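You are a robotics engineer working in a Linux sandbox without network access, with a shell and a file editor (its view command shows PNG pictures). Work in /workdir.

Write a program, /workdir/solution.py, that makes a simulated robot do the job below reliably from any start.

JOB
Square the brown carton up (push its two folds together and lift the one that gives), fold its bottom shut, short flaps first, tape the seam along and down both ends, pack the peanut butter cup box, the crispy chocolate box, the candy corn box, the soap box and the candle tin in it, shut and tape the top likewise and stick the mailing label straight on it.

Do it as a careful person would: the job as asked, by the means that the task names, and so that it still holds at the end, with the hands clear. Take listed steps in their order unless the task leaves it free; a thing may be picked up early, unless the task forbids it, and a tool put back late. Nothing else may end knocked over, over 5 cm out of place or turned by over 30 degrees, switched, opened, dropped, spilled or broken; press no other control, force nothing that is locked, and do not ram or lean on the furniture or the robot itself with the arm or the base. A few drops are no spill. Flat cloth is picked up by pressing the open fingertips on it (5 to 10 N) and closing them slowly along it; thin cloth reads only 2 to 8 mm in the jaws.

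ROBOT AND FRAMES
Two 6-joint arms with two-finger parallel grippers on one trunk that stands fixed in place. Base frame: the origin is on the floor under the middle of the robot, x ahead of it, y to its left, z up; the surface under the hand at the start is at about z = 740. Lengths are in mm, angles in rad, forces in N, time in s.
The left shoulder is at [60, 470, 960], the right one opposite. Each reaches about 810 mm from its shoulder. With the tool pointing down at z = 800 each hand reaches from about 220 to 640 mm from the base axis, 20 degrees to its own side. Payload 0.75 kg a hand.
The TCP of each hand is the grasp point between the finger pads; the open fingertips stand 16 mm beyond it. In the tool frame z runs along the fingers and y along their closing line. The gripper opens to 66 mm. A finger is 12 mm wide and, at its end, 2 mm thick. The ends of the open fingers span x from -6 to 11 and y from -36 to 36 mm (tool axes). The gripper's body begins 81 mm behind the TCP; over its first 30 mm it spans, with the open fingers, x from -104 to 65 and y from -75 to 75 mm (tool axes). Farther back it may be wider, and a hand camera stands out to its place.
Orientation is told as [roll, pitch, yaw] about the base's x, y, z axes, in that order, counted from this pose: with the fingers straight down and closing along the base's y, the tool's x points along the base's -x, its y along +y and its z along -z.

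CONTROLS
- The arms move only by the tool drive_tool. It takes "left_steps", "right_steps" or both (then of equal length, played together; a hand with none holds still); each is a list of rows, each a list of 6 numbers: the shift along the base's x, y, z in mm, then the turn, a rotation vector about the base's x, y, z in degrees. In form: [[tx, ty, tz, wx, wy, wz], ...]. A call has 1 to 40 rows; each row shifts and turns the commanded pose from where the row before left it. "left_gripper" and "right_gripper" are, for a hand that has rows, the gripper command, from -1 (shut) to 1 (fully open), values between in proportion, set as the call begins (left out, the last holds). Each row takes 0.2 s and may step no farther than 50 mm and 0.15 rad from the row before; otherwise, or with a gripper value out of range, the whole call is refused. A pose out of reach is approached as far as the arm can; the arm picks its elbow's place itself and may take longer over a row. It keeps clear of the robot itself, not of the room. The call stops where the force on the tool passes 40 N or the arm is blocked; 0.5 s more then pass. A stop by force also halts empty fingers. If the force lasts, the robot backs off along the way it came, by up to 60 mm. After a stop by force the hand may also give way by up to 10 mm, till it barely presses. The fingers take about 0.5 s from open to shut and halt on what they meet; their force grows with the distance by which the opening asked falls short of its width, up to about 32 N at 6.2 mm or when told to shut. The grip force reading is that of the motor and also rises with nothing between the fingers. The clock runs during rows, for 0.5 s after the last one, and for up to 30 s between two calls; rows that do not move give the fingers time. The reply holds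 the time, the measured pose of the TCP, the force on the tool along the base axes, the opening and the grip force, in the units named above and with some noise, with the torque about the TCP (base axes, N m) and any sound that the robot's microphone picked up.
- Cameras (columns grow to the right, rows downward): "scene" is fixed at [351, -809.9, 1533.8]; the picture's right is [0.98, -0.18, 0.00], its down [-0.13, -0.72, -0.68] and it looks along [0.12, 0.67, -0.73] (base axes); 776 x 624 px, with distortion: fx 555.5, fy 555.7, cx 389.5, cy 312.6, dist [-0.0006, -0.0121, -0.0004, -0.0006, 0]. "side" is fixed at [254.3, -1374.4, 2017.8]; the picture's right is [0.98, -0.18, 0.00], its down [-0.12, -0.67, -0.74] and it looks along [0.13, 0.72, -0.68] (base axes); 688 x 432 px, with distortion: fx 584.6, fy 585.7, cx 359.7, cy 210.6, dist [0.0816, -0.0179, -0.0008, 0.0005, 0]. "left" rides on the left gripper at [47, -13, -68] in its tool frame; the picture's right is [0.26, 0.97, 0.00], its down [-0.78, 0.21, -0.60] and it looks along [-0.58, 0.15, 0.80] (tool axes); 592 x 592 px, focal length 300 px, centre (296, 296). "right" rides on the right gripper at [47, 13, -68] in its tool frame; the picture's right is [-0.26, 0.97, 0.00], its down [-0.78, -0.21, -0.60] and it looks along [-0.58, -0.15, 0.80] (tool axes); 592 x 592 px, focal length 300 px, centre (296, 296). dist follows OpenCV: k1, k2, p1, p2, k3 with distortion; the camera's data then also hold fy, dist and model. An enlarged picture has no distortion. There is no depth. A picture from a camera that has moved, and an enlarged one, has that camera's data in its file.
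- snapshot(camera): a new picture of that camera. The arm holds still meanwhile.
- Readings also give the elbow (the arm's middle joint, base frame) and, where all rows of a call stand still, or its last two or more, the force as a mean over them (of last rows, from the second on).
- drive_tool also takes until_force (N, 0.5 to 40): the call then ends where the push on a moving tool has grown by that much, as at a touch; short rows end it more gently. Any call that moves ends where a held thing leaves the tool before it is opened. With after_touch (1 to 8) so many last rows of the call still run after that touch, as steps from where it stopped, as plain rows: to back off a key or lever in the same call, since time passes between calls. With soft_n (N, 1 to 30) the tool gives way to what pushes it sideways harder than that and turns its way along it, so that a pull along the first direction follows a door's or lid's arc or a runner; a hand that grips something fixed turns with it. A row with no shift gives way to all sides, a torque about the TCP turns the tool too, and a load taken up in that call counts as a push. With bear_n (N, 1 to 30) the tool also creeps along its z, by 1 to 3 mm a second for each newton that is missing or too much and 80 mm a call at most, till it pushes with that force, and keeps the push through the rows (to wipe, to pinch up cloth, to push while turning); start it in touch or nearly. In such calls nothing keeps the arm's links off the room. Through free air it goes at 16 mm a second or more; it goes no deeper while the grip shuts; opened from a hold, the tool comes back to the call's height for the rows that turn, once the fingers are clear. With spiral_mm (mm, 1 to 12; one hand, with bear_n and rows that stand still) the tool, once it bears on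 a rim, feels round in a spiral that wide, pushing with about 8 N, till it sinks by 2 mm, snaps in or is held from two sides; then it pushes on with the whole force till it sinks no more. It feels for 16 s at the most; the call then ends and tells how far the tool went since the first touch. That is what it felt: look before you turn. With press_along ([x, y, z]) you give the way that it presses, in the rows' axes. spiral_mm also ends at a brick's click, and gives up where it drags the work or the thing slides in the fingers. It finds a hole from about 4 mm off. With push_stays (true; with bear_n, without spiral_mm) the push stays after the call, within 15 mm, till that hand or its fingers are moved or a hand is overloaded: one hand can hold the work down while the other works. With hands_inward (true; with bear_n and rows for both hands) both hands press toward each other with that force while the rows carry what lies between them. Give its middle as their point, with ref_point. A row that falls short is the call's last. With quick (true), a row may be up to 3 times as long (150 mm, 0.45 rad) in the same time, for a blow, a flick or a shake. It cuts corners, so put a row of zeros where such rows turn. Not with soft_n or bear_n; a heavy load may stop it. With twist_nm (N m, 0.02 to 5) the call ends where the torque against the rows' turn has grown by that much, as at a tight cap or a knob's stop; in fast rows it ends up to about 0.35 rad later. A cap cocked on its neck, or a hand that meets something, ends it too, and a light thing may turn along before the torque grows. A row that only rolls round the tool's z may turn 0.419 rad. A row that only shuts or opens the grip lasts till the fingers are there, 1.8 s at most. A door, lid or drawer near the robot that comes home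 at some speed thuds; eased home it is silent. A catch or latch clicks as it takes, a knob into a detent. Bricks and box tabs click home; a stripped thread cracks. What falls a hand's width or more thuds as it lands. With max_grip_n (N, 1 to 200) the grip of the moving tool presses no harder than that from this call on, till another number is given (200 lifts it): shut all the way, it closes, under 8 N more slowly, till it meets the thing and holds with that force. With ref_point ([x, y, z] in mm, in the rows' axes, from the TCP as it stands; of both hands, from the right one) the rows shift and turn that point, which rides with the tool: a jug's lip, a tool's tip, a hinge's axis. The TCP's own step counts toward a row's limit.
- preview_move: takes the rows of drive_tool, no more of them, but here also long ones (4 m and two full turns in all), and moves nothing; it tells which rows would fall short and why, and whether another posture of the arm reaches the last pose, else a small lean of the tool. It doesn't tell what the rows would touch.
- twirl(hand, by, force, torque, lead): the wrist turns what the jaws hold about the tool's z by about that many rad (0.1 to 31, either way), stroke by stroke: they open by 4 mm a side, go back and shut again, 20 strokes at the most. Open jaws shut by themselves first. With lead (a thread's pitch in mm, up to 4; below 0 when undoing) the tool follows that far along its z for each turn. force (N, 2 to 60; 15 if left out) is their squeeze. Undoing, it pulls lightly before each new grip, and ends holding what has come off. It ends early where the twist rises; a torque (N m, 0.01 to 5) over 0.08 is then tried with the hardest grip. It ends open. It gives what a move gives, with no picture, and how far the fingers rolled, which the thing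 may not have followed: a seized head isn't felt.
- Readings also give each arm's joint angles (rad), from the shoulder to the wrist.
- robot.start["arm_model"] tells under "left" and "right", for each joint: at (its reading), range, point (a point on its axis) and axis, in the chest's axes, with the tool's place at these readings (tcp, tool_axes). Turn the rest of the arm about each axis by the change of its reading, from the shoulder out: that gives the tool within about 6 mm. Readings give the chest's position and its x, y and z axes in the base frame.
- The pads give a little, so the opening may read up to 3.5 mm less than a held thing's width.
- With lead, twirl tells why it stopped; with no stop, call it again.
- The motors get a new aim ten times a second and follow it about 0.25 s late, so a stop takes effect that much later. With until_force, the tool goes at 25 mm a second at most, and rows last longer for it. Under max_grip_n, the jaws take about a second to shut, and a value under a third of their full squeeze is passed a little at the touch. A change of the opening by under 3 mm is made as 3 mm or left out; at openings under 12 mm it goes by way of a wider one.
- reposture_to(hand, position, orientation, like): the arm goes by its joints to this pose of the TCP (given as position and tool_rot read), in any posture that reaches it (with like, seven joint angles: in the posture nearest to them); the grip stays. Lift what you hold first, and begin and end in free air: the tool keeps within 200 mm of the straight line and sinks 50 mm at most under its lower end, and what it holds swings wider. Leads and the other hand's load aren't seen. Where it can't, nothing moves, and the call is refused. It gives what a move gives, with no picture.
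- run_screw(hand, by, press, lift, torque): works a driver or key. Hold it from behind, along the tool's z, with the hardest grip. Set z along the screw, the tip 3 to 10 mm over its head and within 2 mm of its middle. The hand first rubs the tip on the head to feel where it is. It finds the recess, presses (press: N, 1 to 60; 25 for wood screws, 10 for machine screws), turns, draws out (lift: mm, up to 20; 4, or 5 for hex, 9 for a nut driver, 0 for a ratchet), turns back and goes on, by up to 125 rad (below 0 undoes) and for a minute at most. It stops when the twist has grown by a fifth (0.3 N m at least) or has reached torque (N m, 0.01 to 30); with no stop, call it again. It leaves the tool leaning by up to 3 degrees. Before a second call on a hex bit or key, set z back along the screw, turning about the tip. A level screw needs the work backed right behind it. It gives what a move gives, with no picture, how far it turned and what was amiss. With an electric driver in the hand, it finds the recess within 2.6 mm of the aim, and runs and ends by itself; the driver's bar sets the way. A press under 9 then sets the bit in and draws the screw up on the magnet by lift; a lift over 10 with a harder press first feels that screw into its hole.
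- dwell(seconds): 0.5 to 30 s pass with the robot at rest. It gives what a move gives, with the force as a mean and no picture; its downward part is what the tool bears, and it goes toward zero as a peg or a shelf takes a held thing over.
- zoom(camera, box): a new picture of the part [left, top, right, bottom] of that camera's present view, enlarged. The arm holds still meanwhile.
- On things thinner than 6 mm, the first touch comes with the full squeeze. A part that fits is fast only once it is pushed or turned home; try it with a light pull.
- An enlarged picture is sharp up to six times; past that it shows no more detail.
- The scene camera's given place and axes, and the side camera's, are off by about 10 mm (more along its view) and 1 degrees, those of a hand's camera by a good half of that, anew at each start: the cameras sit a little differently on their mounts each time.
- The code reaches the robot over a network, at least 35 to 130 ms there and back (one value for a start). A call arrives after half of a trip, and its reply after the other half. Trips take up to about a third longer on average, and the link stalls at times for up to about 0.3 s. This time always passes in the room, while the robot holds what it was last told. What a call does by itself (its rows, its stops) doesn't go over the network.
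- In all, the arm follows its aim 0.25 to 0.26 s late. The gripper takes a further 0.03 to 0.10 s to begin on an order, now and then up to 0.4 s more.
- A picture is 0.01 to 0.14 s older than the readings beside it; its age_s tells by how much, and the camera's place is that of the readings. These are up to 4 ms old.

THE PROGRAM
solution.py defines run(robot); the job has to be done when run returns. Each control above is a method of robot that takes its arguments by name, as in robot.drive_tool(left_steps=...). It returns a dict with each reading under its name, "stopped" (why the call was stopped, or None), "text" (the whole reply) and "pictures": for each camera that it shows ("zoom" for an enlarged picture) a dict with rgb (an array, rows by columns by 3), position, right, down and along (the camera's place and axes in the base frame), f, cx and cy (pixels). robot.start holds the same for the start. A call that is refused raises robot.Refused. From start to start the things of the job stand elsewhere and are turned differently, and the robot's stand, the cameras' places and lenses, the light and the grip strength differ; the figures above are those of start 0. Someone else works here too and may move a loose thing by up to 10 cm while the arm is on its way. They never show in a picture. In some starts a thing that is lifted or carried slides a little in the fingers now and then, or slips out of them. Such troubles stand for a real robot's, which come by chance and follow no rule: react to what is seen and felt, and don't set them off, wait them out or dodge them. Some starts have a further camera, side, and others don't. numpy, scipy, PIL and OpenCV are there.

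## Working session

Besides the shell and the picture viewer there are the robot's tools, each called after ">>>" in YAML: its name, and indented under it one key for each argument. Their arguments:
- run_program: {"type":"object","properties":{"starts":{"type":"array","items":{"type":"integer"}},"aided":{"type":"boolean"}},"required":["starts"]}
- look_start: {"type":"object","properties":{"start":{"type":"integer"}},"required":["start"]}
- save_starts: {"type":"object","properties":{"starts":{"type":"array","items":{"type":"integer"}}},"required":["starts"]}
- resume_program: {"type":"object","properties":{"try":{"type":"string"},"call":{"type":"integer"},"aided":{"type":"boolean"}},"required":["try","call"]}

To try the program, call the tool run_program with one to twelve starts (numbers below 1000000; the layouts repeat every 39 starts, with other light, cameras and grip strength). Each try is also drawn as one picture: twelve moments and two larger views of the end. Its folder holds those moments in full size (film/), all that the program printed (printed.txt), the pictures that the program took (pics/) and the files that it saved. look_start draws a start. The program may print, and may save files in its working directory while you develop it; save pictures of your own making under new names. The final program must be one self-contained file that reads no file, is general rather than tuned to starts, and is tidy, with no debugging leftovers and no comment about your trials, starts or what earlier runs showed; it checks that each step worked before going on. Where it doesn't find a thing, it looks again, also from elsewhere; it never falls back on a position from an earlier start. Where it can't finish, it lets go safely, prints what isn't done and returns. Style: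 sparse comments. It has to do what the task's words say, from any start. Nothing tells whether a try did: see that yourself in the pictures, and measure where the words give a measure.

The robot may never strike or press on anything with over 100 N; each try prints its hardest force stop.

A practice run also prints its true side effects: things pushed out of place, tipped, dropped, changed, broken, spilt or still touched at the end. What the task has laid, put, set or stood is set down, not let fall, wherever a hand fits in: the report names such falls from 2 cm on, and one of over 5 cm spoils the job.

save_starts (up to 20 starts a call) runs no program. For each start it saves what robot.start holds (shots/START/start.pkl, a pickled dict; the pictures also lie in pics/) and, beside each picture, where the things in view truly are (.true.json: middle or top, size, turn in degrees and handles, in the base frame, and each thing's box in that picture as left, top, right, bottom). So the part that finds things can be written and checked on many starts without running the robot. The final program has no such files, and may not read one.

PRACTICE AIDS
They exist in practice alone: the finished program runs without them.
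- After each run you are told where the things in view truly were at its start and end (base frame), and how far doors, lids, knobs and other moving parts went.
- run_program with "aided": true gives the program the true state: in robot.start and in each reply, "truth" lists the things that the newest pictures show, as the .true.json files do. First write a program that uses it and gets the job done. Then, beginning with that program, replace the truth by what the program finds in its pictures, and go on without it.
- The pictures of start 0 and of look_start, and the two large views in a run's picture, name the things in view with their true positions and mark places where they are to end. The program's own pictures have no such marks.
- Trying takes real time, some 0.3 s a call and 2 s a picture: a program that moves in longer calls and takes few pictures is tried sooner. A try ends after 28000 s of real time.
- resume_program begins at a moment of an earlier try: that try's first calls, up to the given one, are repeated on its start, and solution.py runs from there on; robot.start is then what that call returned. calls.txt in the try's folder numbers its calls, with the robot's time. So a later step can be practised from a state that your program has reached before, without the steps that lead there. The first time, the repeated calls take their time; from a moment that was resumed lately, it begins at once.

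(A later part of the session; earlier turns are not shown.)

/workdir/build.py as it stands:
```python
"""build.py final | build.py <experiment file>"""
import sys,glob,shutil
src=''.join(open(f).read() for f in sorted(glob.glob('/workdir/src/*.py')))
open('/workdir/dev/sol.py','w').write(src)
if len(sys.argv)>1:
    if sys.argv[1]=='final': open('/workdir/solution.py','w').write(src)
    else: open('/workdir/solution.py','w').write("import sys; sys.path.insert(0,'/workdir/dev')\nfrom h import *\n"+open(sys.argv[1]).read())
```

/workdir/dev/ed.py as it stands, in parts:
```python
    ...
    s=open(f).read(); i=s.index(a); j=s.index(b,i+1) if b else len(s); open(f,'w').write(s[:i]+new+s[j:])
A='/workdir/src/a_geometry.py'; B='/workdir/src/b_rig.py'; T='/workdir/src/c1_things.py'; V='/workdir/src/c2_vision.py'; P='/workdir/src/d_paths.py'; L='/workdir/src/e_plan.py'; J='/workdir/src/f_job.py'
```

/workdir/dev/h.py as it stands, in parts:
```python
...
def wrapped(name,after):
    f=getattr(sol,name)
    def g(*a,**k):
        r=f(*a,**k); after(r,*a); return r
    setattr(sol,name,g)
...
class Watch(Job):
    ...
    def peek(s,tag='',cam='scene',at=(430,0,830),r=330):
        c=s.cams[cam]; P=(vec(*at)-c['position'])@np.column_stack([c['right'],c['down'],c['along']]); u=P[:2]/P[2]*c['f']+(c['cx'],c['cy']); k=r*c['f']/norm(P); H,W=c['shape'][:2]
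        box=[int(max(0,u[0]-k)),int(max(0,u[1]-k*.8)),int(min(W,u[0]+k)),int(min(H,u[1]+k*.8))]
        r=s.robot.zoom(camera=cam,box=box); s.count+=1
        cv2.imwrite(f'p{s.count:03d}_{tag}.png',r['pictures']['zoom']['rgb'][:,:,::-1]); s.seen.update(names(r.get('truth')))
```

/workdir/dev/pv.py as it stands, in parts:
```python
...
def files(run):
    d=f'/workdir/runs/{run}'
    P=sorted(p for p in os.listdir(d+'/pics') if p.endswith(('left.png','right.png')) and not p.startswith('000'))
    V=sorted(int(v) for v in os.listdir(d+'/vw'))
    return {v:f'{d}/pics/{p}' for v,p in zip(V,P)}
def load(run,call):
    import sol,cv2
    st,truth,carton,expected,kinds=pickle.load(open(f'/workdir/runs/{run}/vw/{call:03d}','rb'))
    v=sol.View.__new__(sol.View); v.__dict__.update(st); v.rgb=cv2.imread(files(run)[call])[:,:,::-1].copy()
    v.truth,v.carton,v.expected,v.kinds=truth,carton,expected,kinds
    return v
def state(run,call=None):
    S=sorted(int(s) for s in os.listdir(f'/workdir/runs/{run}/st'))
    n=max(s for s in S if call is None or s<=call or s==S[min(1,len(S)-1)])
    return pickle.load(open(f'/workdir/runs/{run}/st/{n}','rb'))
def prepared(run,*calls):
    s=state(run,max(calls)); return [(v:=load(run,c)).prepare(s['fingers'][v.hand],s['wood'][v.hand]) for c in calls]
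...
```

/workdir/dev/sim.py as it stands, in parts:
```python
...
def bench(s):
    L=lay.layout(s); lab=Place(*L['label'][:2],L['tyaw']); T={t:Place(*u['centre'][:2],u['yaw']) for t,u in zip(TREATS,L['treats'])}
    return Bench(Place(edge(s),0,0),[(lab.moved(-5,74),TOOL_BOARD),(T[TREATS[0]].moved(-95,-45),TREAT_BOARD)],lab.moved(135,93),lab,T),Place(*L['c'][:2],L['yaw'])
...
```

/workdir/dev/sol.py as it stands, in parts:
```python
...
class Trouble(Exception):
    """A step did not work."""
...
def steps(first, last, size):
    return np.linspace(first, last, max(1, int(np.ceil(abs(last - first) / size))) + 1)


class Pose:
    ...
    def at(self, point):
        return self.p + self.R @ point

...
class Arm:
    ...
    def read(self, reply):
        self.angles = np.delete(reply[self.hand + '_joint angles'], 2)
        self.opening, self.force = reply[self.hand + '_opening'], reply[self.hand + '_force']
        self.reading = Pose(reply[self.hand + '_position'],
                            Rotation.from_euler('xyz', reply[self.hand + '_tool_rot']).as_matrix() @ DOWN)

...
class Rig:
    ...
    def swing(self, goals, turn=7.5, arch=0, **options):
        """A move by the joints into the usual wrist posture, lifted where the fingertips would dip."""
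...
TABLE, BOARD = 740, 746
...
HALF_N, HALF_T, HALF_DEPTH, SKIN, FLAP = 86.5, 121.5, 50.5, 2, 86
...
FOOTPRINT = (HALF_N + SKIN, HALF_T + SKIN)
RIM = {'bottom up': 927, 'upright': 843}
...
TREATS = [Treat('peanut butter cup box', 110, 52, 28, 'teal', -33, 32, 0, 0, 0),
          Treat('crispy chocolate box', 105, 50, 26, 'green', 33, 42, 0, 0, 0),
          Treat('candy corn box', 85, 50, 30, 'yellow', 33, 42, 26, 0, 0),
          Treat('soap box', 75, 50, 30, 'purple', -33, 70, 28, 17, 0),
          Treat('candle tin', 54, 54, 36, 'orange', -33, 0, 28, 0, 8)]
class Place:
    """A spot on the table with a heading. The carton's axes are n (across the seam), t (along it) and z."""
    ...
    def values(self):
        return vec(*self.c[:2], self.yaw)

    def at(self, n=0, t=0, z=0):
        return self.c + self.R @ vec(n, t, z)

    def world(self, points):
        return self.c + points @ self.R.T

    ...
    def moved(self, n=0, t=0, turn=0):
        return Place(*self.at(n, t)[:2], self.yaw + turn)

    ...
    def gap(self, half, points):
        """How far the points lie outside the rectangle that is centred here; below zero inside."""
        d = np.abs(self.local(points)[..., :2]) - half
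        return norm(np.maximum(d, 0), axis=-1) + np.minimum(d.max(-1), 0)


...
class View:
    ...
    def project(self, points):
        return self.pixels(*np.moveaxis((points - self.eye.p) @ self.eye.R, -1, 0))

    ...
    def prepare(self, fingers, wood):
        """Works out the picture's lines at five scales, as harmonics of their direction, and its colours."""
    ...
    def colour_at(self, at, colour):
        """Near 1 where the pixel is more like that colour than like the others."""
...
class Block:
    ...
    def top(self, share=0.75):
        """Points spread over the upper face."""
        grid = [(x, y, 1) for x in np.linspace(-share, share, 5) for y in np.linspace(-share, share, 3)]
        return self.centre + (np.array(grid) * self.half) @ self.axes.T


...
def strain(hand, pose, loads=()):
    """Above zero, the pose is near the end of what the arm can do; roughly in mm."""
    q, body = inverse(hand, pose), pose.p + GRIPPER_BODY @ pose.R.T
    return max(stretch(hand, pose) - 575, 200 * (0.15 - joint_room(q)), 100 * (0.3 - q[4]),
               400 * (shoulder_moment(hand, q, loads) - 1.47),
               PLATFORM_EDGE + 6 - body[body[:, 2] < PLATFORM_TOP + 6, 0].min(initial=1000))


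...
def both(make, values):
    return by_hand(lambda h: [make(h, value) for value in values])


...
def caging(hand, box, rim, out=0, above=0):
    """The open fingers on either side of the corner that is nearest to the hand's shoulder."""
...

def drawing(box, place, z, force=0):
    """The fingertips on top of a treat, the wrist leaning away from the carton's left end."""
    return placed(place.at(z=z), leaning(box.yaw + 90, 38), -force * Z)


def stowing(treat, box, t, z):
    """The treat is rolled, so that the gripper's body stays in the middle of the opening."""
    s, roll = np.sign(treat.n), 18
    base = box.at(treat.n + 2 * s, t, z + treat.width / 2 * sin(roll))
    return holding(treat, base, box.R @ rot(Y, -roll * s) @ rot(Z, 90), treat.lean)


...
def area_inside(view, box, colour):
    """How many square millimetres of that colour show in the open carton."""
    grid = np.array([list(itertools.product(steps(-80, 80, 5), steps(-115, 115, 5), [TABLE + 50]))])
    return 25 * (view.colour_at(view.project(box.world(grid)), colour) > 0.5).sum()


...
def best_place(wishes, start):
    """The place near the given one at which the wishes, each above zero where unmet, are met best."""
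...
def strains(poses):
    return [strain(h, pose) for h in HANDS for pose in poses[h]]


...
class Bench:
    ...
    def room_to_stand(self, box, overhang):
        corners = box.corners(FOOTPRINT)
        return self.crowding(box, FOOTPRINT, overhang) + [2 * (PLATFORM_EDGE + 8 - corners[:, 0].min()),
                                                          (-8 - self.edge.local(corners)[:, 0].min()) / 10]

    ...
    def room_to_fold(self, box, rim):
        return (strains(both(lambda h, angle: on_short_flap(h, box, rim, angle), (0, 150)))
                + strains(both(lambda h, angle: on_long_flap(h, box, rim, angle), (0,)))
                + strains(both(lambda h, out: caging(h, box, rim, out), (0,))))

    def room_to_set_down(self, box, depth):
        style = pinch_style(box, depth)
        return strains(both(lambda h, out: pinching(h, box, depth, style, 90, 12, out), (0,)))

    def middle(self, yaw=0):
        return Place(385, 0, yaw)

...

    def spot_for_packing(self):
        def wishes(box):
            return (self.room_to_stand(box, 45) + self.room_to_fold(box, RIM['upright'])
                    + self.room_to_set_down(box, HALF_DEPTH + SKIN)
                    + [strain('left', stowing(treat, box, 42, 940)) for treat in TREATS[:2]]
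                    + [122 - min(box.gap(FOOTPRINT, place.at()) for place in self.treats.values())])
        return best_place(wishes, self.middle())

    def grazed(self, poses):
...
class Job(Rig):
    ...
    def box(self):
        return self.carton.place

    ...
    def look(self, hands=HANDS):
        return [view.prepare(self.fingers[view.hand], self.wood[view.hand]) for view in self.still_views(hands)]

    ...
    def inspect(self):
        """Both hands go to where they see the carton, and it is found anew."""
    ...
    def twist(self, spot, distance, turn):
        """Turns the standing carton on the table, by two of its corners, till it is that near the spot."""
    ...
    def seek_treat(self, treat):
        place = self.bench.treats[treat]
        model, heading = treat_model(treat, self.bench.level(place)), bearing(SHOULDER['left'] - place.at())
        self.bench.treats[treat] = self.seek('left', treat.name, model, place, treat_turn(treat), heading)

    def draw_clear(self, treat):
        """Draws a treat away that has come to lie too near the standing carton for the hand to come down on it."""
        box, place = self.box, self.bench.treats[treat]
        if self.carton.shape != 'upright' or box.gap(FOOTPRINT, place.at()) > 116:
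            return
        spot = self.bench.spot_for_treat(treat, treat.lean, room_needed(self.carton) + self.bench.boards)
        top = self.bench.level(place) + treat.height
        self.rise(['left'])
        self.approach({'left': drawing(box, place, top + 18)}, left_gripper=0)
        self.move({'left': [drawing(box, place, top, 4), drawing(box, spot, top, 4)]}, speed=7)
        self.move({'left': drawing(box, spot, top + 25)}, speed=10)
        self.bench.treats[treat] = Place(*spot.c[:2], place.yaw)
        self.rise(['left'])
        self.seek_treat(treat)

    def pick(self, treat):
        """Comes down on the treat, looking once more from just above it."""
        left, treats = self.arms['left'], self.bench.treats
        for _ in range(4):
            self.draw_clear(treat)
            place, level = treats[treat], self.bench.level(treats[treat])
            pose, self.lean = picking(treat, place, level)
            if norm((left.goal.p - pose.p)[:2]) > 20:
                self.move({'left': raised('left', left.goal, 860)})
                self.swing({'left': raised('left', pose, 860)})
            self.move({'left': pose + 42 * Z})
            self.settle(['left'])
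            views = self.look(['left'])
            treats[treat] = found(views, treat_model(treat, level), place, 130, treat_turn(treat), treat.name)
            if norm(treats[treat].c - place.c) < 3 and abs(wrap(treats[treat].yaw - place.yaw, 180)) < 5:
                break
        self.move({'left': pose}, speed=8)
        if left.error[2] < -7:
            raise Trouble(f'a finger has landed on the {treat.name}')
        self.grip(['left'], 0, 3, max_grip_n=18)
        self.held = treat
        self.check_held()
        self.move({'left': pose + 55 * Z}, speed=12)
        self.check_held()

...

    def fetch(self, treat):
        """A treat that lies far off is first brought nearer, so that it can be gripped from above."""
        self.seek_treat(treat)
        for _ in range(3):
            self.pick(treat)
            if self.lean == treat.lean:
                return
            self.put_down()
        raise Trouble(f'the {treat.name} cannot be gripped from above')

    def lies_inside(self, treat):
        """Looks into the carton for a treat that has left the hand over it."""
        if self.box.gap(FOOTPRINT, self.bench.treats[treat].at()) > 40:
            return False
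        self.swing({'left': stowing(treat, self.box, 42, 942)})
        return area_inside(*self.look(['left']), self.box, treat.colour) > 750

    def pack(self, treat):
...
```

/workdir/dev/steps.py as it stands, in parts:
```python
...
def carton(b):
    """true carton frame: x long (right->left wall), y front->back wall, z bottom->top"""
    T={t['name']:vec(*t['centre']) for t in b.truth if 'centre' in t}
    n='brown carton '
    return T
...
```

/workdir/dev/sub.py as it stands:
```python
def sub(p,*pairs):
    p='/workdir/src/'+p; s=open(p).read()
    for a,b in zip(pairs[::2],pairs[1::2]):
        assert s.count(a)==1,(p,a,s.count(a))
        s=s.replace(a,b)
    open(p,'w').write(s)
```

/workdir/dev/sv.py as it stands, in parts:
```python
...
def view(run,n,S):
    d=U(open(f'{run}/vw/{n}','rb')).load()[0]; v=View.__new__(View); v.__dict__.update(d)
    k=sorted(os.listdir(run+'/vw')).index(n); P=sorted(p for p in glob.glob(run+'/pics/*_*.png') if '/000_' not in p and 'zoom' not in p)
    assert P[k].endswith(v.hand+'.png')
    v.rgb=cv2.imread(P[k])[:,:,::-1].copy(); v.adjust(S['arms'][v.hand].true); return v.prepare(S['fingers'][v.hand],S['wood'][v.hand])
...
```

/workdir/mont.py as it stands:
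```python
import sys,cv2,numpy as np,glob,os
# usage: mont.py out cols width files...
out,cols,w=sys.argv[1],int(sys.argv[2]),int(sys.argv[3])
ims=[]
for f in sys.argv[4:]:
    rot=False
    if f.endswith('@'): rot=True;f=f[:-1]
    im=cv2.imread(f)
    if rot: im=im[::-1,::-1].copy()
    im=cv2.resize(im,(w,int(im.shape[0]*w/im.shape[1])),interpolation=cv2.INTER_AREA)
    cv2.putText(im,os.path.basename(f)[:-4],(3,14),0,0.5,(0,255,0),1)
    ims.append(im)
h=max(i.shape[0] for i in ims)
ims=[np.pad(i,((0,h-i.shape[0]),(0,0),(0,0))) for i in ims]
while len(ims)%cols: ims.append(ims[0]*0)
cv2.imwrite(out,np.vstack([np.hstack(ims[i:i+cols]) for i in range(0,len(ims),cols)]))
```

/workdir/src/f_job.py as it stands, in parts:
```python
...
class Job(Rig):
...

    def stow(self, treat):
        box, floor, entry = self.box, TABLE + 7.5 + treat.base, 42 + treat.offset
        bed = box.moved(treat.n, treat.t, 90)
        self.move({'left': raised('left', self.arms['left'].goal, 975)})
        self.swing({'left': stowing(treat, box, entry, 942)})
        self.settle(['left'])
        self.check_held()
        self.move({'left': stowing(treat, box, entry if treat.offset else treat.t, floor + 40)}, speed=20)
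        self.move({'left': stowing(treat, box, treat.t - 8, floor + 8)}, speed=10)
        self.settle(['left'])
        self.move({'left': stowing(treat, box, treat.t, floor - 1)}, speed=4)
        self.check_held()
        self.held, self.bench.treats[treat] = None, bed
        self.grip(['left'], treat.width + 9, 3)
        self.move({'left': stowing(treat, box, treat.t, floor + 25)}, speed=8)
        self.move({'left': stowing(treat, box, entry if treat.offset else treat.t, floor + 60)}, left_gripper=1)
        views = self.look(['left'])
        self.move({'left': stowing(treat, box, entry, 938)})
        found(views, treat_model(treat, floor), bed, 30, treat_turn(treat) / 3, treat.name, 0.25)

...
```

```bash
cd /workdir && grep -h "DRAWN\|frame" runs/136_*/log.txt runs/137_*/log.txt 2>/dev/null | cut -c1-130 | head -50; ls runs/137_start195 | head -20; cat dev/sim.py; cat lg
```

```text
  DRAWN gap 91 -> 140 (542.8, 133.8) turned -36.3 (435.9, 285.3) turned -35.8
  DRAWN gap 52 -> 120 (473.7, 194.2) turned -42.2 (550.9, 195.3) turned -42.6
  DRAWN gap 52 -> 134 (480.9, 189.9) turned -56.9 (506.9, 268.2) turned -56.5
  DRAWN gap 51 -> 143 (425.5, 194.4) turned -48.6 (361.3, 286.2) turned -48.9
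  DRAWN gap 57 -> 127 (389.4, 200.6) turned 0.0 (388.8, 270.2) turned 0.0
  DRAWN gap 62 -> 203 (395.9, 203.6) turned 95.7 (565.9, 309.4) turned 66.0
  DRAWN gap 57 -> 202 (411.6, 200.5) turned 96.6 (561.2, 312.5) turned 98.1
  DRAWN gap 59 -> 140 (501.6, 172.1) turned 0.0 (568.1, 218.8) turned 0.0
  DRAWN gap 74 -> 144 (484.6, 211.4) turned -24.6 (406.2, 287.5) turned -24.6
  DRAWN gap 59 -> 145 (472.0, 200.2) turned -34.9 (417.4, 289.1) turned -35.0
  DRAWN gap 29 -> 127 (447.7, 173.5) turned 0.0 (434.4, 271.2) turned 0.0
  DRAWN gap 86 -> 118 (487.6, 224.4) turned -51.5 (555.6, 202.2) turned -49.6
  DRAWN gap 58 -> 114 (455.7, 204.0) turned -38.6 (549.7, 207.5) turned -38.7
  DRAWN gap 37 -> 124 (475.3, 176.5) turned 0.0 (550.9, 223.8) turned 0.0
  DRAWN gap 66 -> 121 (484.9, 185.7) turned -40.0 (547.8, 190.0) turned -40.5
  DRAWN gap 28 -> 126 (460.4, 156.3) turned 0.0 (551.6, 194.7) turned 0.0
  DRAWN gap 80 -> 145 (464.0, 223.3) turned -47.0 (422.6, 288.4) turned -46.3
  DRAWN gap 33 -> 141 (486.3, 146.3) turned -83.6 (423.1, 285.6) turned -83.6
  DRAWN gap 43 -> 319 (471.9, 182.0) turned -50.7 (333.1, 460.6) turned -50.4
  DRAWN gap 43 -> 308 (496.8, 148.9) turned -82.4 (325.3, 449.1) turned -118.7
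  DRAWN gap 80 -> 310 (501.6, 203.6) turned 98.8 (318.1, 452.5) turned 98.9
  DRAWN gap 6 -> 1 (346.8, 149.1) turned 106.0 (366.2, 144.4) turned 106.0
  DRAWN gap -52 -> -66 (381.9, 90.9) turned 106.0 (379.7, 77.5) turned 106.0
  DRAWN gap 105 -> 319 (514.2, 231.4) turned -51.4 (336.6, 460.0) turned -50.9
  DRAWN gap 37 -> 147 (473.2, 177.9) turned -61.6 (300.6, 288.4) turned -59.1
  DRAWN gap 39 -> 117 (471.5, 126.3) turned 83.4 (324.7, 256.2) turned 76.6
  DRAWN gap 64 -> 183 (324.7, 256.6) turned 76.6 (312.8, 375.3) turned 53.1
  DRAWN gap 111 -> 214 (447.2, 209.4) turned -62.2 (316.6, 405.3) turned -62.2
  DRAWN gap 84 -> 267 (523.6, 195.9) turned -72.4 (606.9, 365.6) turned -78.1
  DRAWN gap 105 -> 253 (537.2, 210.2) turned 110.1 (605.4, 347.5) turned 101.9
  DRAWN gap 85 -> 377 (523.5, 195.9) turned 83.8 (342.5, 520.0) turned 90.6
  DRAWN gap 59 -> 333 (433.6, 203.1) turned 100.1 (321.2, 475.3) turned 101.0
calls.txt
film
film.png
log.txt
p338_dropped.png
p371_drawn.png
p462_dropped.png
p499_drawn.png
p529_drawn.png
p577_dropped.png
p604_drawn.png
pics
printed.txt
rec.pkl
solution.py
st
vw
"""kinematic + collision dry run of the job: sim.py [starts]"""
import sys,os; sys.path.insert(0,'/workdir/dev')
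from sol import *
import sol, lay, inspect as insp
np.set_printoptions(precision=1, suppress=True, linewidth=220)
def bench(s):
    L=lay.layout(s); lab=Place(*L['label'][:2],L['tyaw']); T={t:Place(*u['centre'][:2],u['yaw']) for t,u in zip(TREATS,L['treats'])}
    return Bench(Place(edge(s),0,0),[(lab.moved(-5,74),TOOL_BOARD),(T[TREATS[0]].moved(-95,-45),TREAT_BOARD)],lab.moved(135,93),lab,T),Place(*L['c'][:2],L['yaw'])
def edge(s):
    import json; return json.load(open('/workdir/dev/edges.json'))[str(s)]
MARGIN=float(os.environ.get('MARGIN',3)); NEAR=['pean','cris','cand','soap','roll','feeder','handle']
def boxpts(lo,hi,n=(3,3,2)): return np.array(list(itertools.product(*[np.linspace(a,b,k) for a,b,k in zip(lo,hi,n)])))
BODY=[((-34,-75,-105),(25,75,-79)),((-113,-25,-140),(-60,25,-92)),((25,-12,-96),(65,25,-73)),((-35,-35,-230),(35,35,-100))]
def handpts(o):
    f=[(x,s*(o/2+y),z) for s in(1,-1) for x,y,z in((-1,1.5,16),(9,1.5,16),(-14,12,-20),(17,12,-12),(-27,26,-55),(24,20,-38),(29,26,-52))]
    return np.vstack([f]+[boxpts(*b,(4,7,2) if i==0 else (3,2,3)) for i,b in enumerate(BODY)])
GUN=np.array([ROLL_AT+(54*cos(a),54*sin(a),z) for a in range(0,360,30) for z in(-27,27)]+[(x,y,z) for x in(-294,-230) for y in(23,43) for z in(-15,15)]+[(0,0,-25),(0,0,25),(-12,25,25),(-12,25,-25)])
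def depth(P,lo,hi): return np.minimum(P-lo,np.array(hi)-P).min(1).max()
sol.carton_in=lambda v,e,b,k:e; sol.found=lambda v,m,g,*a:g; sol.grasp_in=lambda *a:Grasp(10,vec(5,0,4)); sol.hold_in=lambda *a:Pose(ON_LABEL.p-(8,6,0),ON_LABEL.R); sol.bare_spots=lambda *a:0; sol.print=lambda *a:0
class Mock:
    def __init__(s,n):
        import pickle; s.start=pickle.load(open(f'/workdir/shots/{n}/start.pkl','rb')); s.t=0; s.o=by_hand(lambda h:66); s.calls=0; s.pics=0
class Sim(Job):
    def __init__(s,n):
        s.n=n; super().__init__(Mock(n)); s.issues={}; s.B,s.flat=bench(n); s.target=None; s.notes=[]
    def where(s): return next(f'{f.function}@{f.lineno}' for f in insp.stack(0) if f.function in vars(Job) and f.function not in('approach','rise','roll','pat','look','lay','face_wall'))+':'+s.carton.shape[:3]
    def issue(s,k,v):
        k=s.w+' '+k; s.issues[k]=max(s.issues.get(k,-1e9),v)
    def call(s,c,**k):
        s.robot.calls+=1; s.robot.t+=k.get('seconds',0); return dict(stopped=None)
    def look(s,hands=HANDS): s.robot.pics+=len(hands); return [type('V',(),dict(tool=None))]*2
    def reposture(s,h,goal,near=None): a=s.arms[h]; a.goal=goal; a.q=a.angles=inverse(h,goal,near); a.sent=a.command(goal,a.q); a.adrift=False
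    def survey(s):
        for h in HANDS: s.reposture(h,station(h,0))
        for i in range(len(STATIONS)): s.swing(by_hand(lambda h:station(h,i,int(os.environ.get('ROUND',0)))))
        s.bench=s.B; s.carton=s.expected=s.carton._replace(place=s.flat); s.gun_home,s.spot=s.bench.gun,s.bench.spot_for_bottom(); s.inspect()
    def inspect(s):
        f=insp.stack(0)[1].function
        if f in('twist','slide_flat','tip_over','tip_up'): s.notes.append(f[:5]+str(s.expected.place))
        return Job.inspect(s)
    def pick(s,t): s.target=t; Job.pick(s,t)
    def grasp_fail(s): pass
    def work_on(s,n,a):
        if os.environ.get('BAD') and n=='tape the bottom' and not s.attempt:
            s.twist(s.bench.spot_for_taping(s.box,s.rim),12,3); s.take_gun(); top=s.rim+SKIN
            s.swing({'right':s.grasp.rolling(s.box,-175,max(top-30,875),0),'left':watching('left',s.box.at(0,-130,top),s.box.yaw+75,290,top+190)},4,40)
            s.let_go(); s.inspect(); s.slide_gun_home(); return True
        a(); return True
    heard=property(lambda s:'snap'+'rip'*20,lambda s,v:None)
    def drive(s,paths,**k):
        s.w=s.where(); n=len(next(iter(paths.values()))); s.robot.t+=n*.2+.6; s.robot.calls+=1
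        for h in paths:
            if h+'_gripper' in k:
                o=(k[h+'_gripper']+1)*33
                if o==0 and 'take_gun' in s.w: o=22
                if o==0 and 'pick' in s.w: o=s.target.width
                s.arms[h].opening=o
        for i in range(n):
            for h in paths:
                a=s.arms[h]; q0=a.q; sent=a.sent; g=paths[h][i]
                q=inverse(h,g,a.q); a.goal,a.q,a.angles=g,q,q
                if np.abs(q-q0).max()>.3: s.issue(h[0]+' jump',np.abs(q-q0).max())
                if joint_room(q)<.08: s.issue(h[0]+f' limit{np.argmin(np.minimum(q-LOWEST,HIGHEST-q))+1}',-joint_room(q))
                if q[4]<.15: s.issue(h[0]+' q5',-q[4])
                if stretch(h,g)>590: s.issue(h[0]+' reach',stretch(h,g))
                M=shoulder_moment(h,q,a.loads)
                if M>1.51: s.issue(h[0]+' M',M*100)
            if s.bench is None: continue
            P={h:a.goal.p+handpts(a.opening)@a.goal.R.T for h,a in s.arms.items()}
            if s.grasp: g=s.arms['right'].goal; P['gun']=g.at(s.grasp.roller)+GUN@(g.R@s.grasp.R).T
            B=s.bench
            if 'label' in s.w and s.arms['right'].opening==0 and 'swing' in [f.function for f in insp.stack(0)[:6]]:
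                g=s.arms['right'].goal@ON_LABEL.reverse; P['label']=np.array([g.at(vec(x,y,z)) for x in(0,57) for y in(-38,38) for z in(0,-20)])
                s.issue('label low',-P['label'][:,2].min())
            obs=[('platform',Place(0,0,0),(-300,-700,700),(178,700,832)),('feeder',B.label,(-33,-60,740),(85,60,821)),('card',B.edge,(480,-300,740),(670,400,760))]+[('card',B.edge,(480+.36*z,-300,740),(610,400,740+z)) for z in(70,140,200,265)]
            if not s.grasp: obs+=[('roll',B.gun,(-159,36,740),(-59,80,804)),('roll',B.gun,(-131,8,740),(-87,108,804)),('roll',B.gun,(-147,20,740),(-71,96,804)),('handle',B.gun,(-294,23,740),(-167,43,790))]
            obs+=[(t.name[:4],p,(-t.length/2,-t.width/2,740),(t.length/2,t.width/2,746+t.height)) for t,p in B.treats.items() if not(t is s.target and s.w[:4] in('pick','pack','put_','stow'))]
            free=[f.function for f in insp.stack(0)[:6]]
            if 'swing' in free or s.w[:4] in('take','retu','reac','pick','put_','seek'):
                H=s.clear_height()-25; hf={'flat':(137,205),'tube':(137,124),'on its side':(137,124)}.get(s.carton.shape,FOOTPRINT)
                if s.w[:4] not in('insp',) and s.carton.shape!='flat' and len(paths)+(s.w[:4]!='fold')>1: obs.append(('carton',s.box,(-hf[0],-hf[1],740),(*hf,H if not(s.w[:3] in('lay','pre','run','ret','wit')) else s.rim+2)))
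            for h,p in P.items():
                if i%2 and i<n-1: continue
                for name,pl,lo,hi in obs:
                    if name=='carton' and h=='gun' and s.w[:3]=='wit': continue
                    if name in('handle','roll') and s.w[:4] in('take','retu','reac','slid') and h=='right': continue
                    d=depth(pl.local(p),lo,hi)
                    if d>-(MARGIN if name in NEAR else 3): s.issue(f'{h[0]} hits {name if name not in NEAR[:4] else "treat"}',d)
                if p[:,2].min()<738: s.issue(h[0]+' table',740-p[:,2].min())
                o='left' if h!='left' else 'right'; g=s.arms[o].goal; loc=(p-g.p)@g.R
                d=max(depth(loc,*b) for b in BODY+[((-20,-s.arms[o].opening/2-12,-72),(20,s.arms[o].opening/2+12,10))])
                if d>-8: s.issue(h[0]+' hits other hand',d)
    def settle(s,*a,**k): s.robot.t+=.8; s.robot.calls+=1
    def ease(s,*a): pass
if __name__=='__main__':
    import time; tot={}
    for n in [int(a) for a in sys.argv[1:] if a.isdigit()] or range(39):
        t0=time.time(); j=Sim(n)
        assert not j.work()
        if '-v' in sys.argv: print(n,f't={j.robot.t:.0f} calls={j.robot.calls} pics={j.robot.pics} cpu={time.time()-t0:.0f}',j.flat,*[x.replace(' turned','') for x in j.notes])
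        for k,v in j.issues.items(): tot.setdefault(k,[]).append((v,n))
    for k,v in sorted(tot.items()): print(k,len(v),' '.join(f'{n}:{x:.3g}' for x,n in sorted(v)[::-1][:7]))
#!/bin/bash
# lg RUN [grep-pattern]: filtered log
grep -v "stops so far: [0-9]*\(, the hardest at [0-9]* N\)\?$" /workdir/runs/$1/log.txt | grep -v "\] let_go" | sed 's/; the commanded pose is now.*//; s/ (the readings are.*//; s/Trying to [^:]*: //' | grep "${2:-.}" | cut -c1-230
```

```bash
cd /workdir && cat > dev/t47.py <<'EOF'
import sys; sys.path.insert(0,'/workdir/dev')
from sim import *
Place.__repr__=lambda s: f'({s.c[0]:.0f}, {s.c[1]:.0f}, {s.yaw:.0f})'
for n in map(int,sys.argv[1:]):
    B,flat=bench(n); home=B.spot_for_packing(); o=f'{n} {home}'
    t=TREATS[1]
    for a,b in ((20,170),(85,175),(130,150),(90,215)):
        B.treats[t]=home.moved(a,b,-40); rim=RIM['upright']
        def wishes(box):
            return (B.room_to_stand(box,65)+strains(both(lambda h,out: caging(h,box,rim,out),(0,)))
                    +[strain('left', stowing(treat, box, 42, 940)) for treat in TREATS[:2]]*int(os.environ.get('STOW',0))
                    +[122-min(box.gap(FOOTPRINT,p.at()) for p in B.treats.values())])
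        s=best_place(wishes,home)
        o+=f' | {s} g{s.gap(FOOTPRINT,B.treats[t].at()):.0f} st{max(strain("left",stowing(u,s,42,940)) for u in TREATS[:2]):.0f} r{max(B.room_to_stand(s,65)):.0f}'
    print(o)
EOF
./py dev/t47.py $(seq 0 3 38); STOW=1 ./py dev/t47.py $(seq 0 3 38)
```

```text
0 (367, 16, 2) | (367, -59, -0) g122 st57 r-4 | (362, -45, -5) g122 st48 r-2 | (329, -49, 1) g122 st30 r0 | (367, -9, -2) g122 st21 r-3
3 (370, 18, 2) | (371, -57, 0) g122 st58 r-4 | (365, -43, -5) g122 st49 r-2 | (331, -46, 1) g122 st28 r0 | (370, -7, -2) g122 st21 r-4
6 (381, 28, 2) | (382, -46, -1) g122 st57 r-0 | (387, -35, -4) g122 st54 r0 | (377, -56, -0) g122 st61 r0 | (384, 3, -2) g122 st23 r0
9 (381, 28, 2) | (383, -46, -0) g122 st57 r-0 | (386, -36, -3) g122 st53 r0 | (376, -56, -0) g122 st60 r0 | (384, 3, -2) g122 st23 r0
12 (370, 18, 2) | (468, -47, 8) g122 st102 r-0 | (365, -42, -6) g122 st48 r0 | (319, 6, 14) g122 st-29 r-1 | (370, -7, -1) g122 st21 r-9
15 (370, 18, 2) | (370, -56, -0) g122 st58 r-4 | (365, -42, -5) g122 st48 r-2 | (330, -46, 1) g122 st27 r0 | (370, -7, -2) g122 st21 r-4
18 (370, 18, 2) | (371, -57, 0) g122 st58 r-4 | (365, -42, -5) g122 st48 r-2 | (330, -46, 1) g122 st27 r0 | (370, -7, -2) g122 st21 r-4
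21 (370, 18, 2) | (371, -57, 0) g122 st58 r-9 | (365, -42, -5) g122 st48 r-7 | (319, 6, 14) g122 st-29 r-1 | (370, -7, -2) g122 st21 r-9
24 (370, 18, 2) | (371, -57, 0) g122 st58 r-4 | (364, -42, -5) g122 st48 r-2 | (330, -46, 1) g122 st27 r0 | (370, -7, -2) g122 st21 r-4
27 (370, 18, 2) | (370, -57, 0) g122 st57 r-4 | (365, -42, -5) g122 st48 r-2 | (330, -46, 1) g122 st27 r0 | (370, -7, -2) g122 st21 r-4
30 (370, 18, 2) | (371, -57, 0) g122 st58 r-4 | (364, -42, -5) g122 st48 r-2 | (330, -46, 1) g122 st27 r0 | (370, -7, -2) g122 st21 r-4
33 (370, 18, 2) | (370, -56, -0) g122 st58 r-9 | (365, -43, -5) g122 st48 r-7 | (319, 6, 14) g122 st-29 r-1 | (370, -7, -2) g122 st21 r-9
36 (382, 31, 0) | (381, 15, 0) g62 st10 r30 | (277, 30, 0) g114 st-58 r4 | (321, 44, 10) g122 st-53 r0 | (302, 31, -0) g122 st-46 r-0
0 (367, 16, 2) | (278, -51, -0) g115 st7 r5 | (309, -38, 13) g121 st1 r5 | (346, -22, 23) g122 st0 r3 | (333, -7, -1) g122 st-0 r-0
3 (370, 18, 2) | (278, -50, 0) g117 st7 r5 | (298, -32, 0) g122 st1 r3 | (346, -21, 22) g122 st0 r2 | (336, -7, 1) g122 st-0 r-0
6 (381, 28, 2) | (322, -34, 0) g110 st15 r6 | (322, -23, 0) g116 st6 r6 | (373, -8, 29) g121 st0 r6 | (349, 4, 0) g122 st0 r3
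9 (381, 28, 2) | (322, -34, 0) g110 st15 r6 | (322, -23, 0) g116 st6 r6 | (373, -8, 29) g121 st0 r6 | (349, 4, 0) g122 st0 r3
12 (370, 18, 2) | (292, -35, -7) g110 st7 r3 | (298, -32, 2) g122 st-1 r-0 | (319, 6, 14) g122 st-29 r-1 | (336, -7, 1) g122 st0 r-5
15 (370, 18, 2) | (278, -50, 0) g117 st7 r5 | (298, -32, 0) g122 st1 r3 | (346, -21, 22) g122 st0 r2 | (336, -7, 1) g122 st-0 r-0
18 (370, 18, 2) | (278, -50, 0) g117 st7 r5 | (298, -32, 0) g122 st1 r3 | (346, -21, 22) g122 st0 r2 | (336, -7, 1) g122 st-0 r-0
21 (370, 18, 2) | (278, -50, 0) g117 st7 r2 | (305, -35, 9) g122 st-0 r-1 | (319, 6, 14) g122 st-29 r-1 | (336, -7, 1) g122 st0 r-5
24 (370, 18, 2) | (278, -50, 0) g117 st7 r5 | (298, -32, 0) g122 st1 r3 | (346, -21, 22) g122 st0 r2 | (336, -7, 1) g122 st-0 r-0
27 (370, 18, 2) | (278, -50, 0) g117 st7 r5 | (298, -32, 0) g122 st1 r3 | (346, -21, 22) g122 st0 r2 | (336, -7, 1) g122 st-0 r-0
30 (370, 18, 2) | (278, -50, 0) g117 st7 r5 | (298, -32, 0) g122 st1 r3 | (346, -21, 22) g122 st0 r2 | (336, -7, 1) g122 st-0 r-0
33 (370, 18, 2) | (278, -50, 0) g117 st7 r2 | (308, -36, 11) g122 st0 r-1 | (319, 6, 14) g122 st-29 r-1 | (336, -7, 1) g122 st0 r-5
36 (382, 31, 0) | (364, 15, -0) g62 st-0 r30 | (277, 29, 0) g114 st-57 r4 | (321, 44, 10) g122 st-53 r0 | (303, 31, 0) g122 st-46 r-1
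```

```bash
cd /workdir && ./lg 137_start205 | sed -n '/pack the/,$p' | cut -c1-170 | head -60
```

```text
-- pack the peanut butter cup box @246 t=519
-- pack the crispy chocolate box @277 t=566
  PRINT let go on purpose
  heard 294:thud
-- pack the crispy chocolate box #1 @310 t=610
  inside False
  [316] crispy ch moved[43.4 37.2] 84 s0.78 
  [326] crispy ch moved[ -8.6 -13.5] 7 s0.73 
  DRAWN gap 85 -> 377 (523.5, 195.9) turned 83.8 (342.5, 520.0) turned 90.6
-- pack the candy corn box @354 t=692
  [360] candy cor moved[ -4.7 145. ] 32 s0.78 
  PRINT let go on purpose
  heard 371:thud
-- pack the candy corn box #1 @387 t=739
  inside False
  [393] candy cor moved[20.  81.6] -80 s0.86 
  [403] candy cor moved[-10.6  -4.5] 1 s0.97 
  DRAWN gap 59 -> 333 (433.6, 203.1) turned 100.1 (321.2, 475.3) turned 101.0
-- pack the soap box @430 t=814
  [433] soap box moved[74.1 40.4] -21 s0.82 
  PRINT let go on purpose
-- pack the soap box #1 @460 t=859
  inside False
  PRINT the soap box is not to be seen
-- pack the soap box #2 @483 t=892
  inside False
  PRINT the soap box is not to be seen
-- pack the soap box #3 @506 t=924
  inside False
  PRINT the soap box is not to be seen
-- pack the soap box #4 @529 t=957
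  inside False
  PRINT the soap box is not to be seen
-- pack the soap box #5 @552 t=989
  inside False
  [558] soap box moved[-14.9 -15.4] 3 s0.52 
  STOP 561 pack/fetch/pick/draw_clear/draw_clear/approach stopped in row 8 (left hand): the force on the tool passed its limit at 52 N
  PRINT stopped in row 8 (left hand): the force on the tool passed its limit at 52 N
-- pack the soap box #6 @574 t=1022
  inside False
  PRINT the soap box is not to be seen
END ['pack the soap box', 'pack the candle tin', "fold the top's short flaps", "fold the top's long flaps", 'tape the top', 'lay the label on it', 'press the label down']
```

```bash
cd /workdir && ls runs/137_start205/pics | sed -n '/^4[5-9]/p' | head -20; cat dev/pv.py; grep -n "^46[0-9]" runs/137_start205/calls.txt | cut -c1-100; sed -n 1,173p src/c2_vision.py | grep -n "colour_at" -A22 | head -70
```

```text
450_left.json
450_left.png
451_zoom.json
451_zoom.png
456_left.json
456_left.png
471_left.json
471_left.png
476_left.json
476_left.png
477_right.json
477_right.png
481_left.json
481_left.png
486_left.json
486_left.png
494_zoom.json
494_zoom.png
"""pv.py RUN cols width call... : montage of the hand pictures of these calls -> v/a.png ; load(run,call) gives a View"""
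import sys,os,pickle,glob,subprocess; sys.path.insert(0,'/workdir/dev')
def files(run):
    d=f'/workdir/runs/{run}'
    P=sorted(p for p in os.listdir(d+'/pics') if p.endswith(('left.png','right.png')) and not p.startswith('000'))
    V=sorted(int(v) for v in os.listdir(d+'/vw'))
    return {v:f'{d}/pics/{p}' for v,p in zip(V,P)}
def load(run,call):
    import sol,cv2
    st,truth,carton,expected,kinds=pickle.load(open(f'/workdir/runs/{run}/vw/{call:03d}','rb'))
    v=sol.View.__new__(sol.View); v.__dict__.update(st); v.rgb=cv2.imread(files(run)[call])[:,:,::-1].copy()
    v.truth,v.carton,v.expected,v.kinds=truth,carton,expected,kinds
    return v
def state(run,call=None):
    S=sorted(int(s) for s in os.listdir(f'/workdir/runs/{run}/st'))
    n=max(s for s in S if call is None or s<=call or s==S[min(1,len(S)-1)])
    return pickle.load(open(f'/workdir/runs/{run}/st/{n}','rb'))
def prepared(run,*calls):
    s=state(run,max(calls)); return [(v:=load(run,c)).prepare(s['fingers'][v.hand],s['wood'][v.hand]) for c in calls]
if __name__=='__main__':
    F=files(sys.argv[1])
    if len(sys.argv)<3: print(list(F))
    else: subprocess.run(['python3','/workdir/mont.py','/workdir/v/a.png',sys.argv[2],sys.argv[3]]+[F[int(c)] for c in sys.argv[4:]])
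460:460 859.5 s snapshot
461:461 865.2 s drive_tool
462:462 866.2 s dwell
463:463 866.3 s snapshot
464:464 869.6 s drive_tool
465:465 870.7 s dwell
466:466 870.7 s snapshot
467:467 873.7 s drive_tool
468:468 874.8 s dwell
469:469 874.8 s snapshot
77:    def colour_at(self, at, colour):
78-        """Near 1 where the pixel is more like that colour than like the others."""
79-        if not self.likenesses:
80-            odds = {name: np.exp(-(((self.tints - tint) / TINT_SPREAD) ** 2).sum(2) / (1 + 2 * norm(tint[:2]) ** 2))
81-                    for name, tint in PALETTE.items()}
82-            total = sum(odds.values()) + 0.002
83-            self.likenesses.update({name: np.float32(self.free[::2, ::2] * odd / total) for name, odd in odds.items()})
84-        return sample(self.likenesses[colour], at / 2)
85-
86-
87-def fingers_in(views):
88-    """Where the open fingers are in the pictures of one hand: they stay dark in nearly all of them."""
89-    bright = np.sort([view.rgb.max(2) for view in views], axis=0)[-2]
90-    return cv2.medianBlur(np.uint8(bright < 0.45 * np.percentile(bright, 75)), 5)
91-
92-
93-def wood_in(views, fingers):
94-    """The colour of the table's middle, as one hand's camera shows it."""
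95-    points = np.stack(np.meshgrid(np.arange(380, 620, 8), np.arange(-200, 200, 8), TABLE), -1).reshape(1, -1, 3)
96-    found = [sample(view.rgb, view.project(points))[sample(1 - fingers, view.project(points)) > 0] for view in views]
97-    return np.median(tints(np.concatenate(found)), axis=0)
98-
99-
```

```bash
cd /workdir && ./py dev/pv.py 137_start205 3 420 460 463 466 && ./py - <<'EOF'
import sys; sys.path.insert(0,'/workdir/dev')
import pv, sol
from sol import *
v,=pv.prepared('137_start205',460)
box=v.carton.place
for z in (30,50,70,85):
    grid = np.array([list(itertools.product(steps(-80, 80, 5), steps(-115, 115, 5), [TABLE + z]))])
    print(z,[(c,int(25*(v.colour_at(v.project(box.world(grid)),c)>0.5).sum())) for c in ('teal','green','yellow','purple','orange')])
EOF
```

```text
30 [('teal', 2300), ('green', 375), ('yellow', 6975), ('purple', 2725), ('orange', 550)]
50 [('teal', 2075), ('green', 350), ('yellow', 6650), ('purple', 3075), ('orange', 100)]
70 [('teal', 1975), ('green', 325), ('yellow', 5825), ('purple', 3275), ('orange', 100)]
85 [('teal', 1475), ('green', 300), ('yellow', 5075), ('purple', 3150), ('orange', 100)]
```

View /workdir/v/a.png

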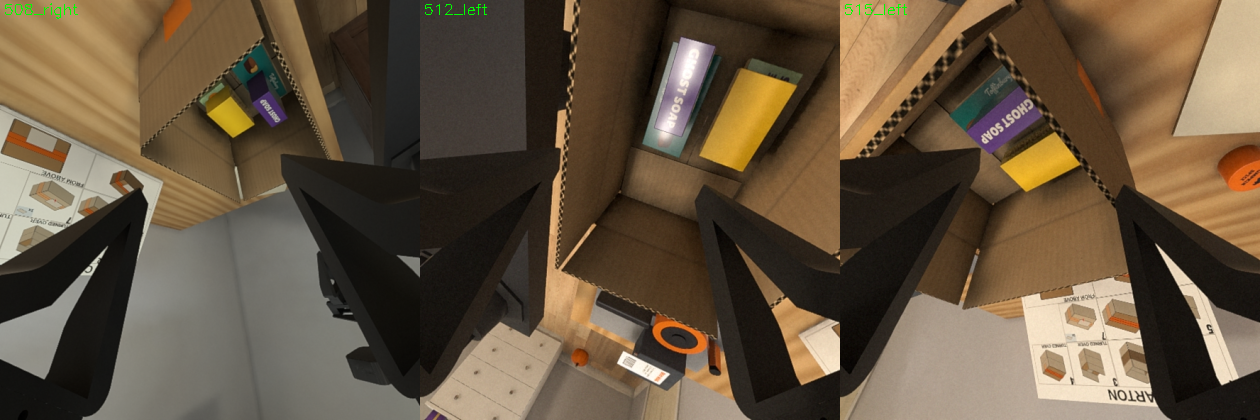

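```bash
cd /workdir && cat > dev/_e.py <<'EOF'
from sub import sub
import re
s=open('/workdir/src/f_job.py').read()
a=s.index('    def draw_clear'); b=s.index('    def pick(self')
s=s[:a]+s[b:]
s=s.replace("            self.draw_clear(treat)\n","")
open('/workdir/src/f_job.py','w').write(s)
s=open('/workdir/src/d_paths.py').read()
a=s.index('def drawing('); b=s.index('def stowing(')
open('/workdir/src/d_paths.py','w').write(s[:a]+s[b:])
sub('f_job.py','''    def fetch(self, treat):
        """A treat that lies far off is first brought nearer, so that it can be gripped from above."""
        self.seek_treat(treat)
''','''    def gap_to(self, treat):
        return self.box.gap(FOOTPRINT, self.bench.treats[treat].at())

    def make_room(self, treat):
        """Shifts the carton where a treat has come to lie too near it for the hand to come down."""
        if self.gap_to(treat) < 12:
            raise Trouble(f'the {treat.name} seems to lie in the carton')
        if self.gap_to(treat) < 108:
            self.twist(self.bench.spot_aside(self.box), 8, 4)
            self.seek_treat(treat)

    def fetch(self, treat):
        """A treat that lies far off is first brought nearer, so that it can be gripped from above."""
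        self.seek_treat(treat)
        self.make_room(treat)
''','''        if self.box.gap(FOOTPRINT, self.bench.treats[treat].at()) > 40:
            return False
        self.swing({'left': stowing(treat, self.box, 42, 942)})
        return area_inside(*self.look(['left']), self.box, treat.colour) > 750
''','''        if self.gap_to(treat) > 40:
            return False
        views = self.inspect()
        self.swing({'left': stowing(treat, self.box, 42, 942)})
        return max(area_inside(view, self.box, treat.colour) for view in views + self.look(['left'])) > 750
''')
sub('e2_finding.py','''    grid = np.array([list(itertools.product(steps(-80, 80, 5), steps(-115, 115, 5), [TABLE + 50]))])
    return 25 * (view.colour_at(view.project(box.world(grid)), colour) > 0.5).sum()
''','''    z, eye = TABLE + 50, view.eye.p
    grid = box.world(np.array([list(itertools.product(steps(-80, 80, 5), steps(-115, 115, 5), [z]))]))
    in_sight = box.gap(FOOTPRINT, grid + (eye - grid) * (RIM['upright'] - z) / (eye[2] - z)) < 0
    return 25 * (in_sight & (view.colour_at(view.project(grid), colour) > 0.5)).sum()
''')
sub('e_plan.py','''    def spot_for_packing(self):
        def wishes(box):
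            return (self.room_to_stand(box, 45) + self.room_to_fold(box, RIM['upright'])
                    + self.room_to_set_down(box, HALF_DEPTH + SKIN)
                    + [strain('left', stowing(treat, box, 42, 940)) for treat in TREATS[:2]]
                    + [122 - min(box.gap(FOOTPRINT, place.at()) for place in self.treats.values())])
        return best_place(wishes, self.middle())
''','''    def room_to_pack(self, box):
        return (self.room_to_stand(box, 45) + [strain('left', stowing(treat, box, 42, 940)) for treat in TREATS[:2]]
                + [122 - min(box.gap(FOOTPRINT, place.at()) for place in self.treats.values())])

    def spot_for_packing(self):
        return best_place(lambda box: self.room_to_pack(box) + self.room_to_fold(box, RIM['upright'])
                          + self.room_to_set_down(box, HALF_DEPTH + SKIN), self.middle())

    def spot_aside(self, now):
        return best_place(lambda box: self.room_to_pack(box)
                          + strains(both(lambda h, out: caging(h, box, RIM['upright'], out), (0,))), now)
''')
EOF
./py dev/_e.py && python3 build.py && cat > dev/t48.py <<'EOF'
import sys,os,re,glob; sys.path.insert(0,'/workdir/dev')
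import pv
from sol import *
worst={}; best={}
for d in sorted(glob.glob('/workdir/runs/13[67]_*')):
    run=os.path.basename(d); L=open(d+'/log.txt').read()
    marks=[(int(m[2]),m[1]) for m in re.finditer(r'-- (pack the [a-z ]+|fold the top.s short)[^@]*@(\d+)',L)]
    first={}
    for n,name in marks: first.setdefault(name.strip(),n)
    F=pv.files(run); st=pv.state(run); cs=[c for c in F if c>=marks[0][0] and c<first.get("fold the top's short",1e9)]
    for c in cs:
        v=pv.load(run,c)
        if v.eye.p[2]<950: continue
        v.prepare(st['fingers'][v.hand],st['wood'][v.hand])
        for t in TREATS:
            if c<first.get('pack the '+t.name,1e9):
                a=area_inside(v,v.carton.place,t.colour)
                worst.setdefault(t.colour,[]).append((int(a),run,c))
for k,v in worst.items(): print(k,len(v),sorted(v)[::-1][:4])
EOF
time ./py dev/t48.py
```

```text
green 133 [(700, '136_start120', 283), (525, '136_start236', 388), (400, '136_start237', 316), (225, '136_start232', 299)]
yellow 257 [(400, '136_start236', 424), (350, '136_start232', 335), (350, '136_start199', 363), (325, '136_start238', 361)]
purple 355 [(50, '136_start199', 359), (25, '136_start236', 427), (0, '137_start205', 429), (0, '137_start205', 403)]
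orange 474 [(575, '137_start195', 516), (475, '136_start236', 460), (425, '137_start205', 390), (425, '136_start199', 359)]
real	1m3.288s
user	0m57.953s
sys	0m4.360s
```

```bash
cd /workdir && sed -i 's/self.look(\[.left.\])) > 750/self.look(['"'"'left'"'"'])) > 1000/' src/f_job.py && grep -n "> 1000" src/f_job.py && python3 - <<'EOF'
s=open('/workdir/exp/s1.py').read()
a=s.index('    def draw_clear'); b=s.index('    def stow(')
s=s[:a]+'''    def make_room(s,t):
        g=s.gap_to(t); b=s.box; n=s.count; Watch.make_room(s,t)
        if s.count>n: log(f'  SHIFT gap {g:.0f} -> {s.gap_to(t):.0f}',b,s.box); s.peek('shifted',at=s.box.at(z=780),r=300)
'''+s[b:]
s=s.replace("PLAN={}\n","wrapped('area_inside',lambda a,*k: log('  area',a))\n")
open('/workdir/exp/s1.py','w').write(s)
EOF
python3 build.py exp/s1.py
```

```text
550:        return max(area_inside(view, self.box, treat.colour) for view in views + self.look(['left'])) > 1000
```

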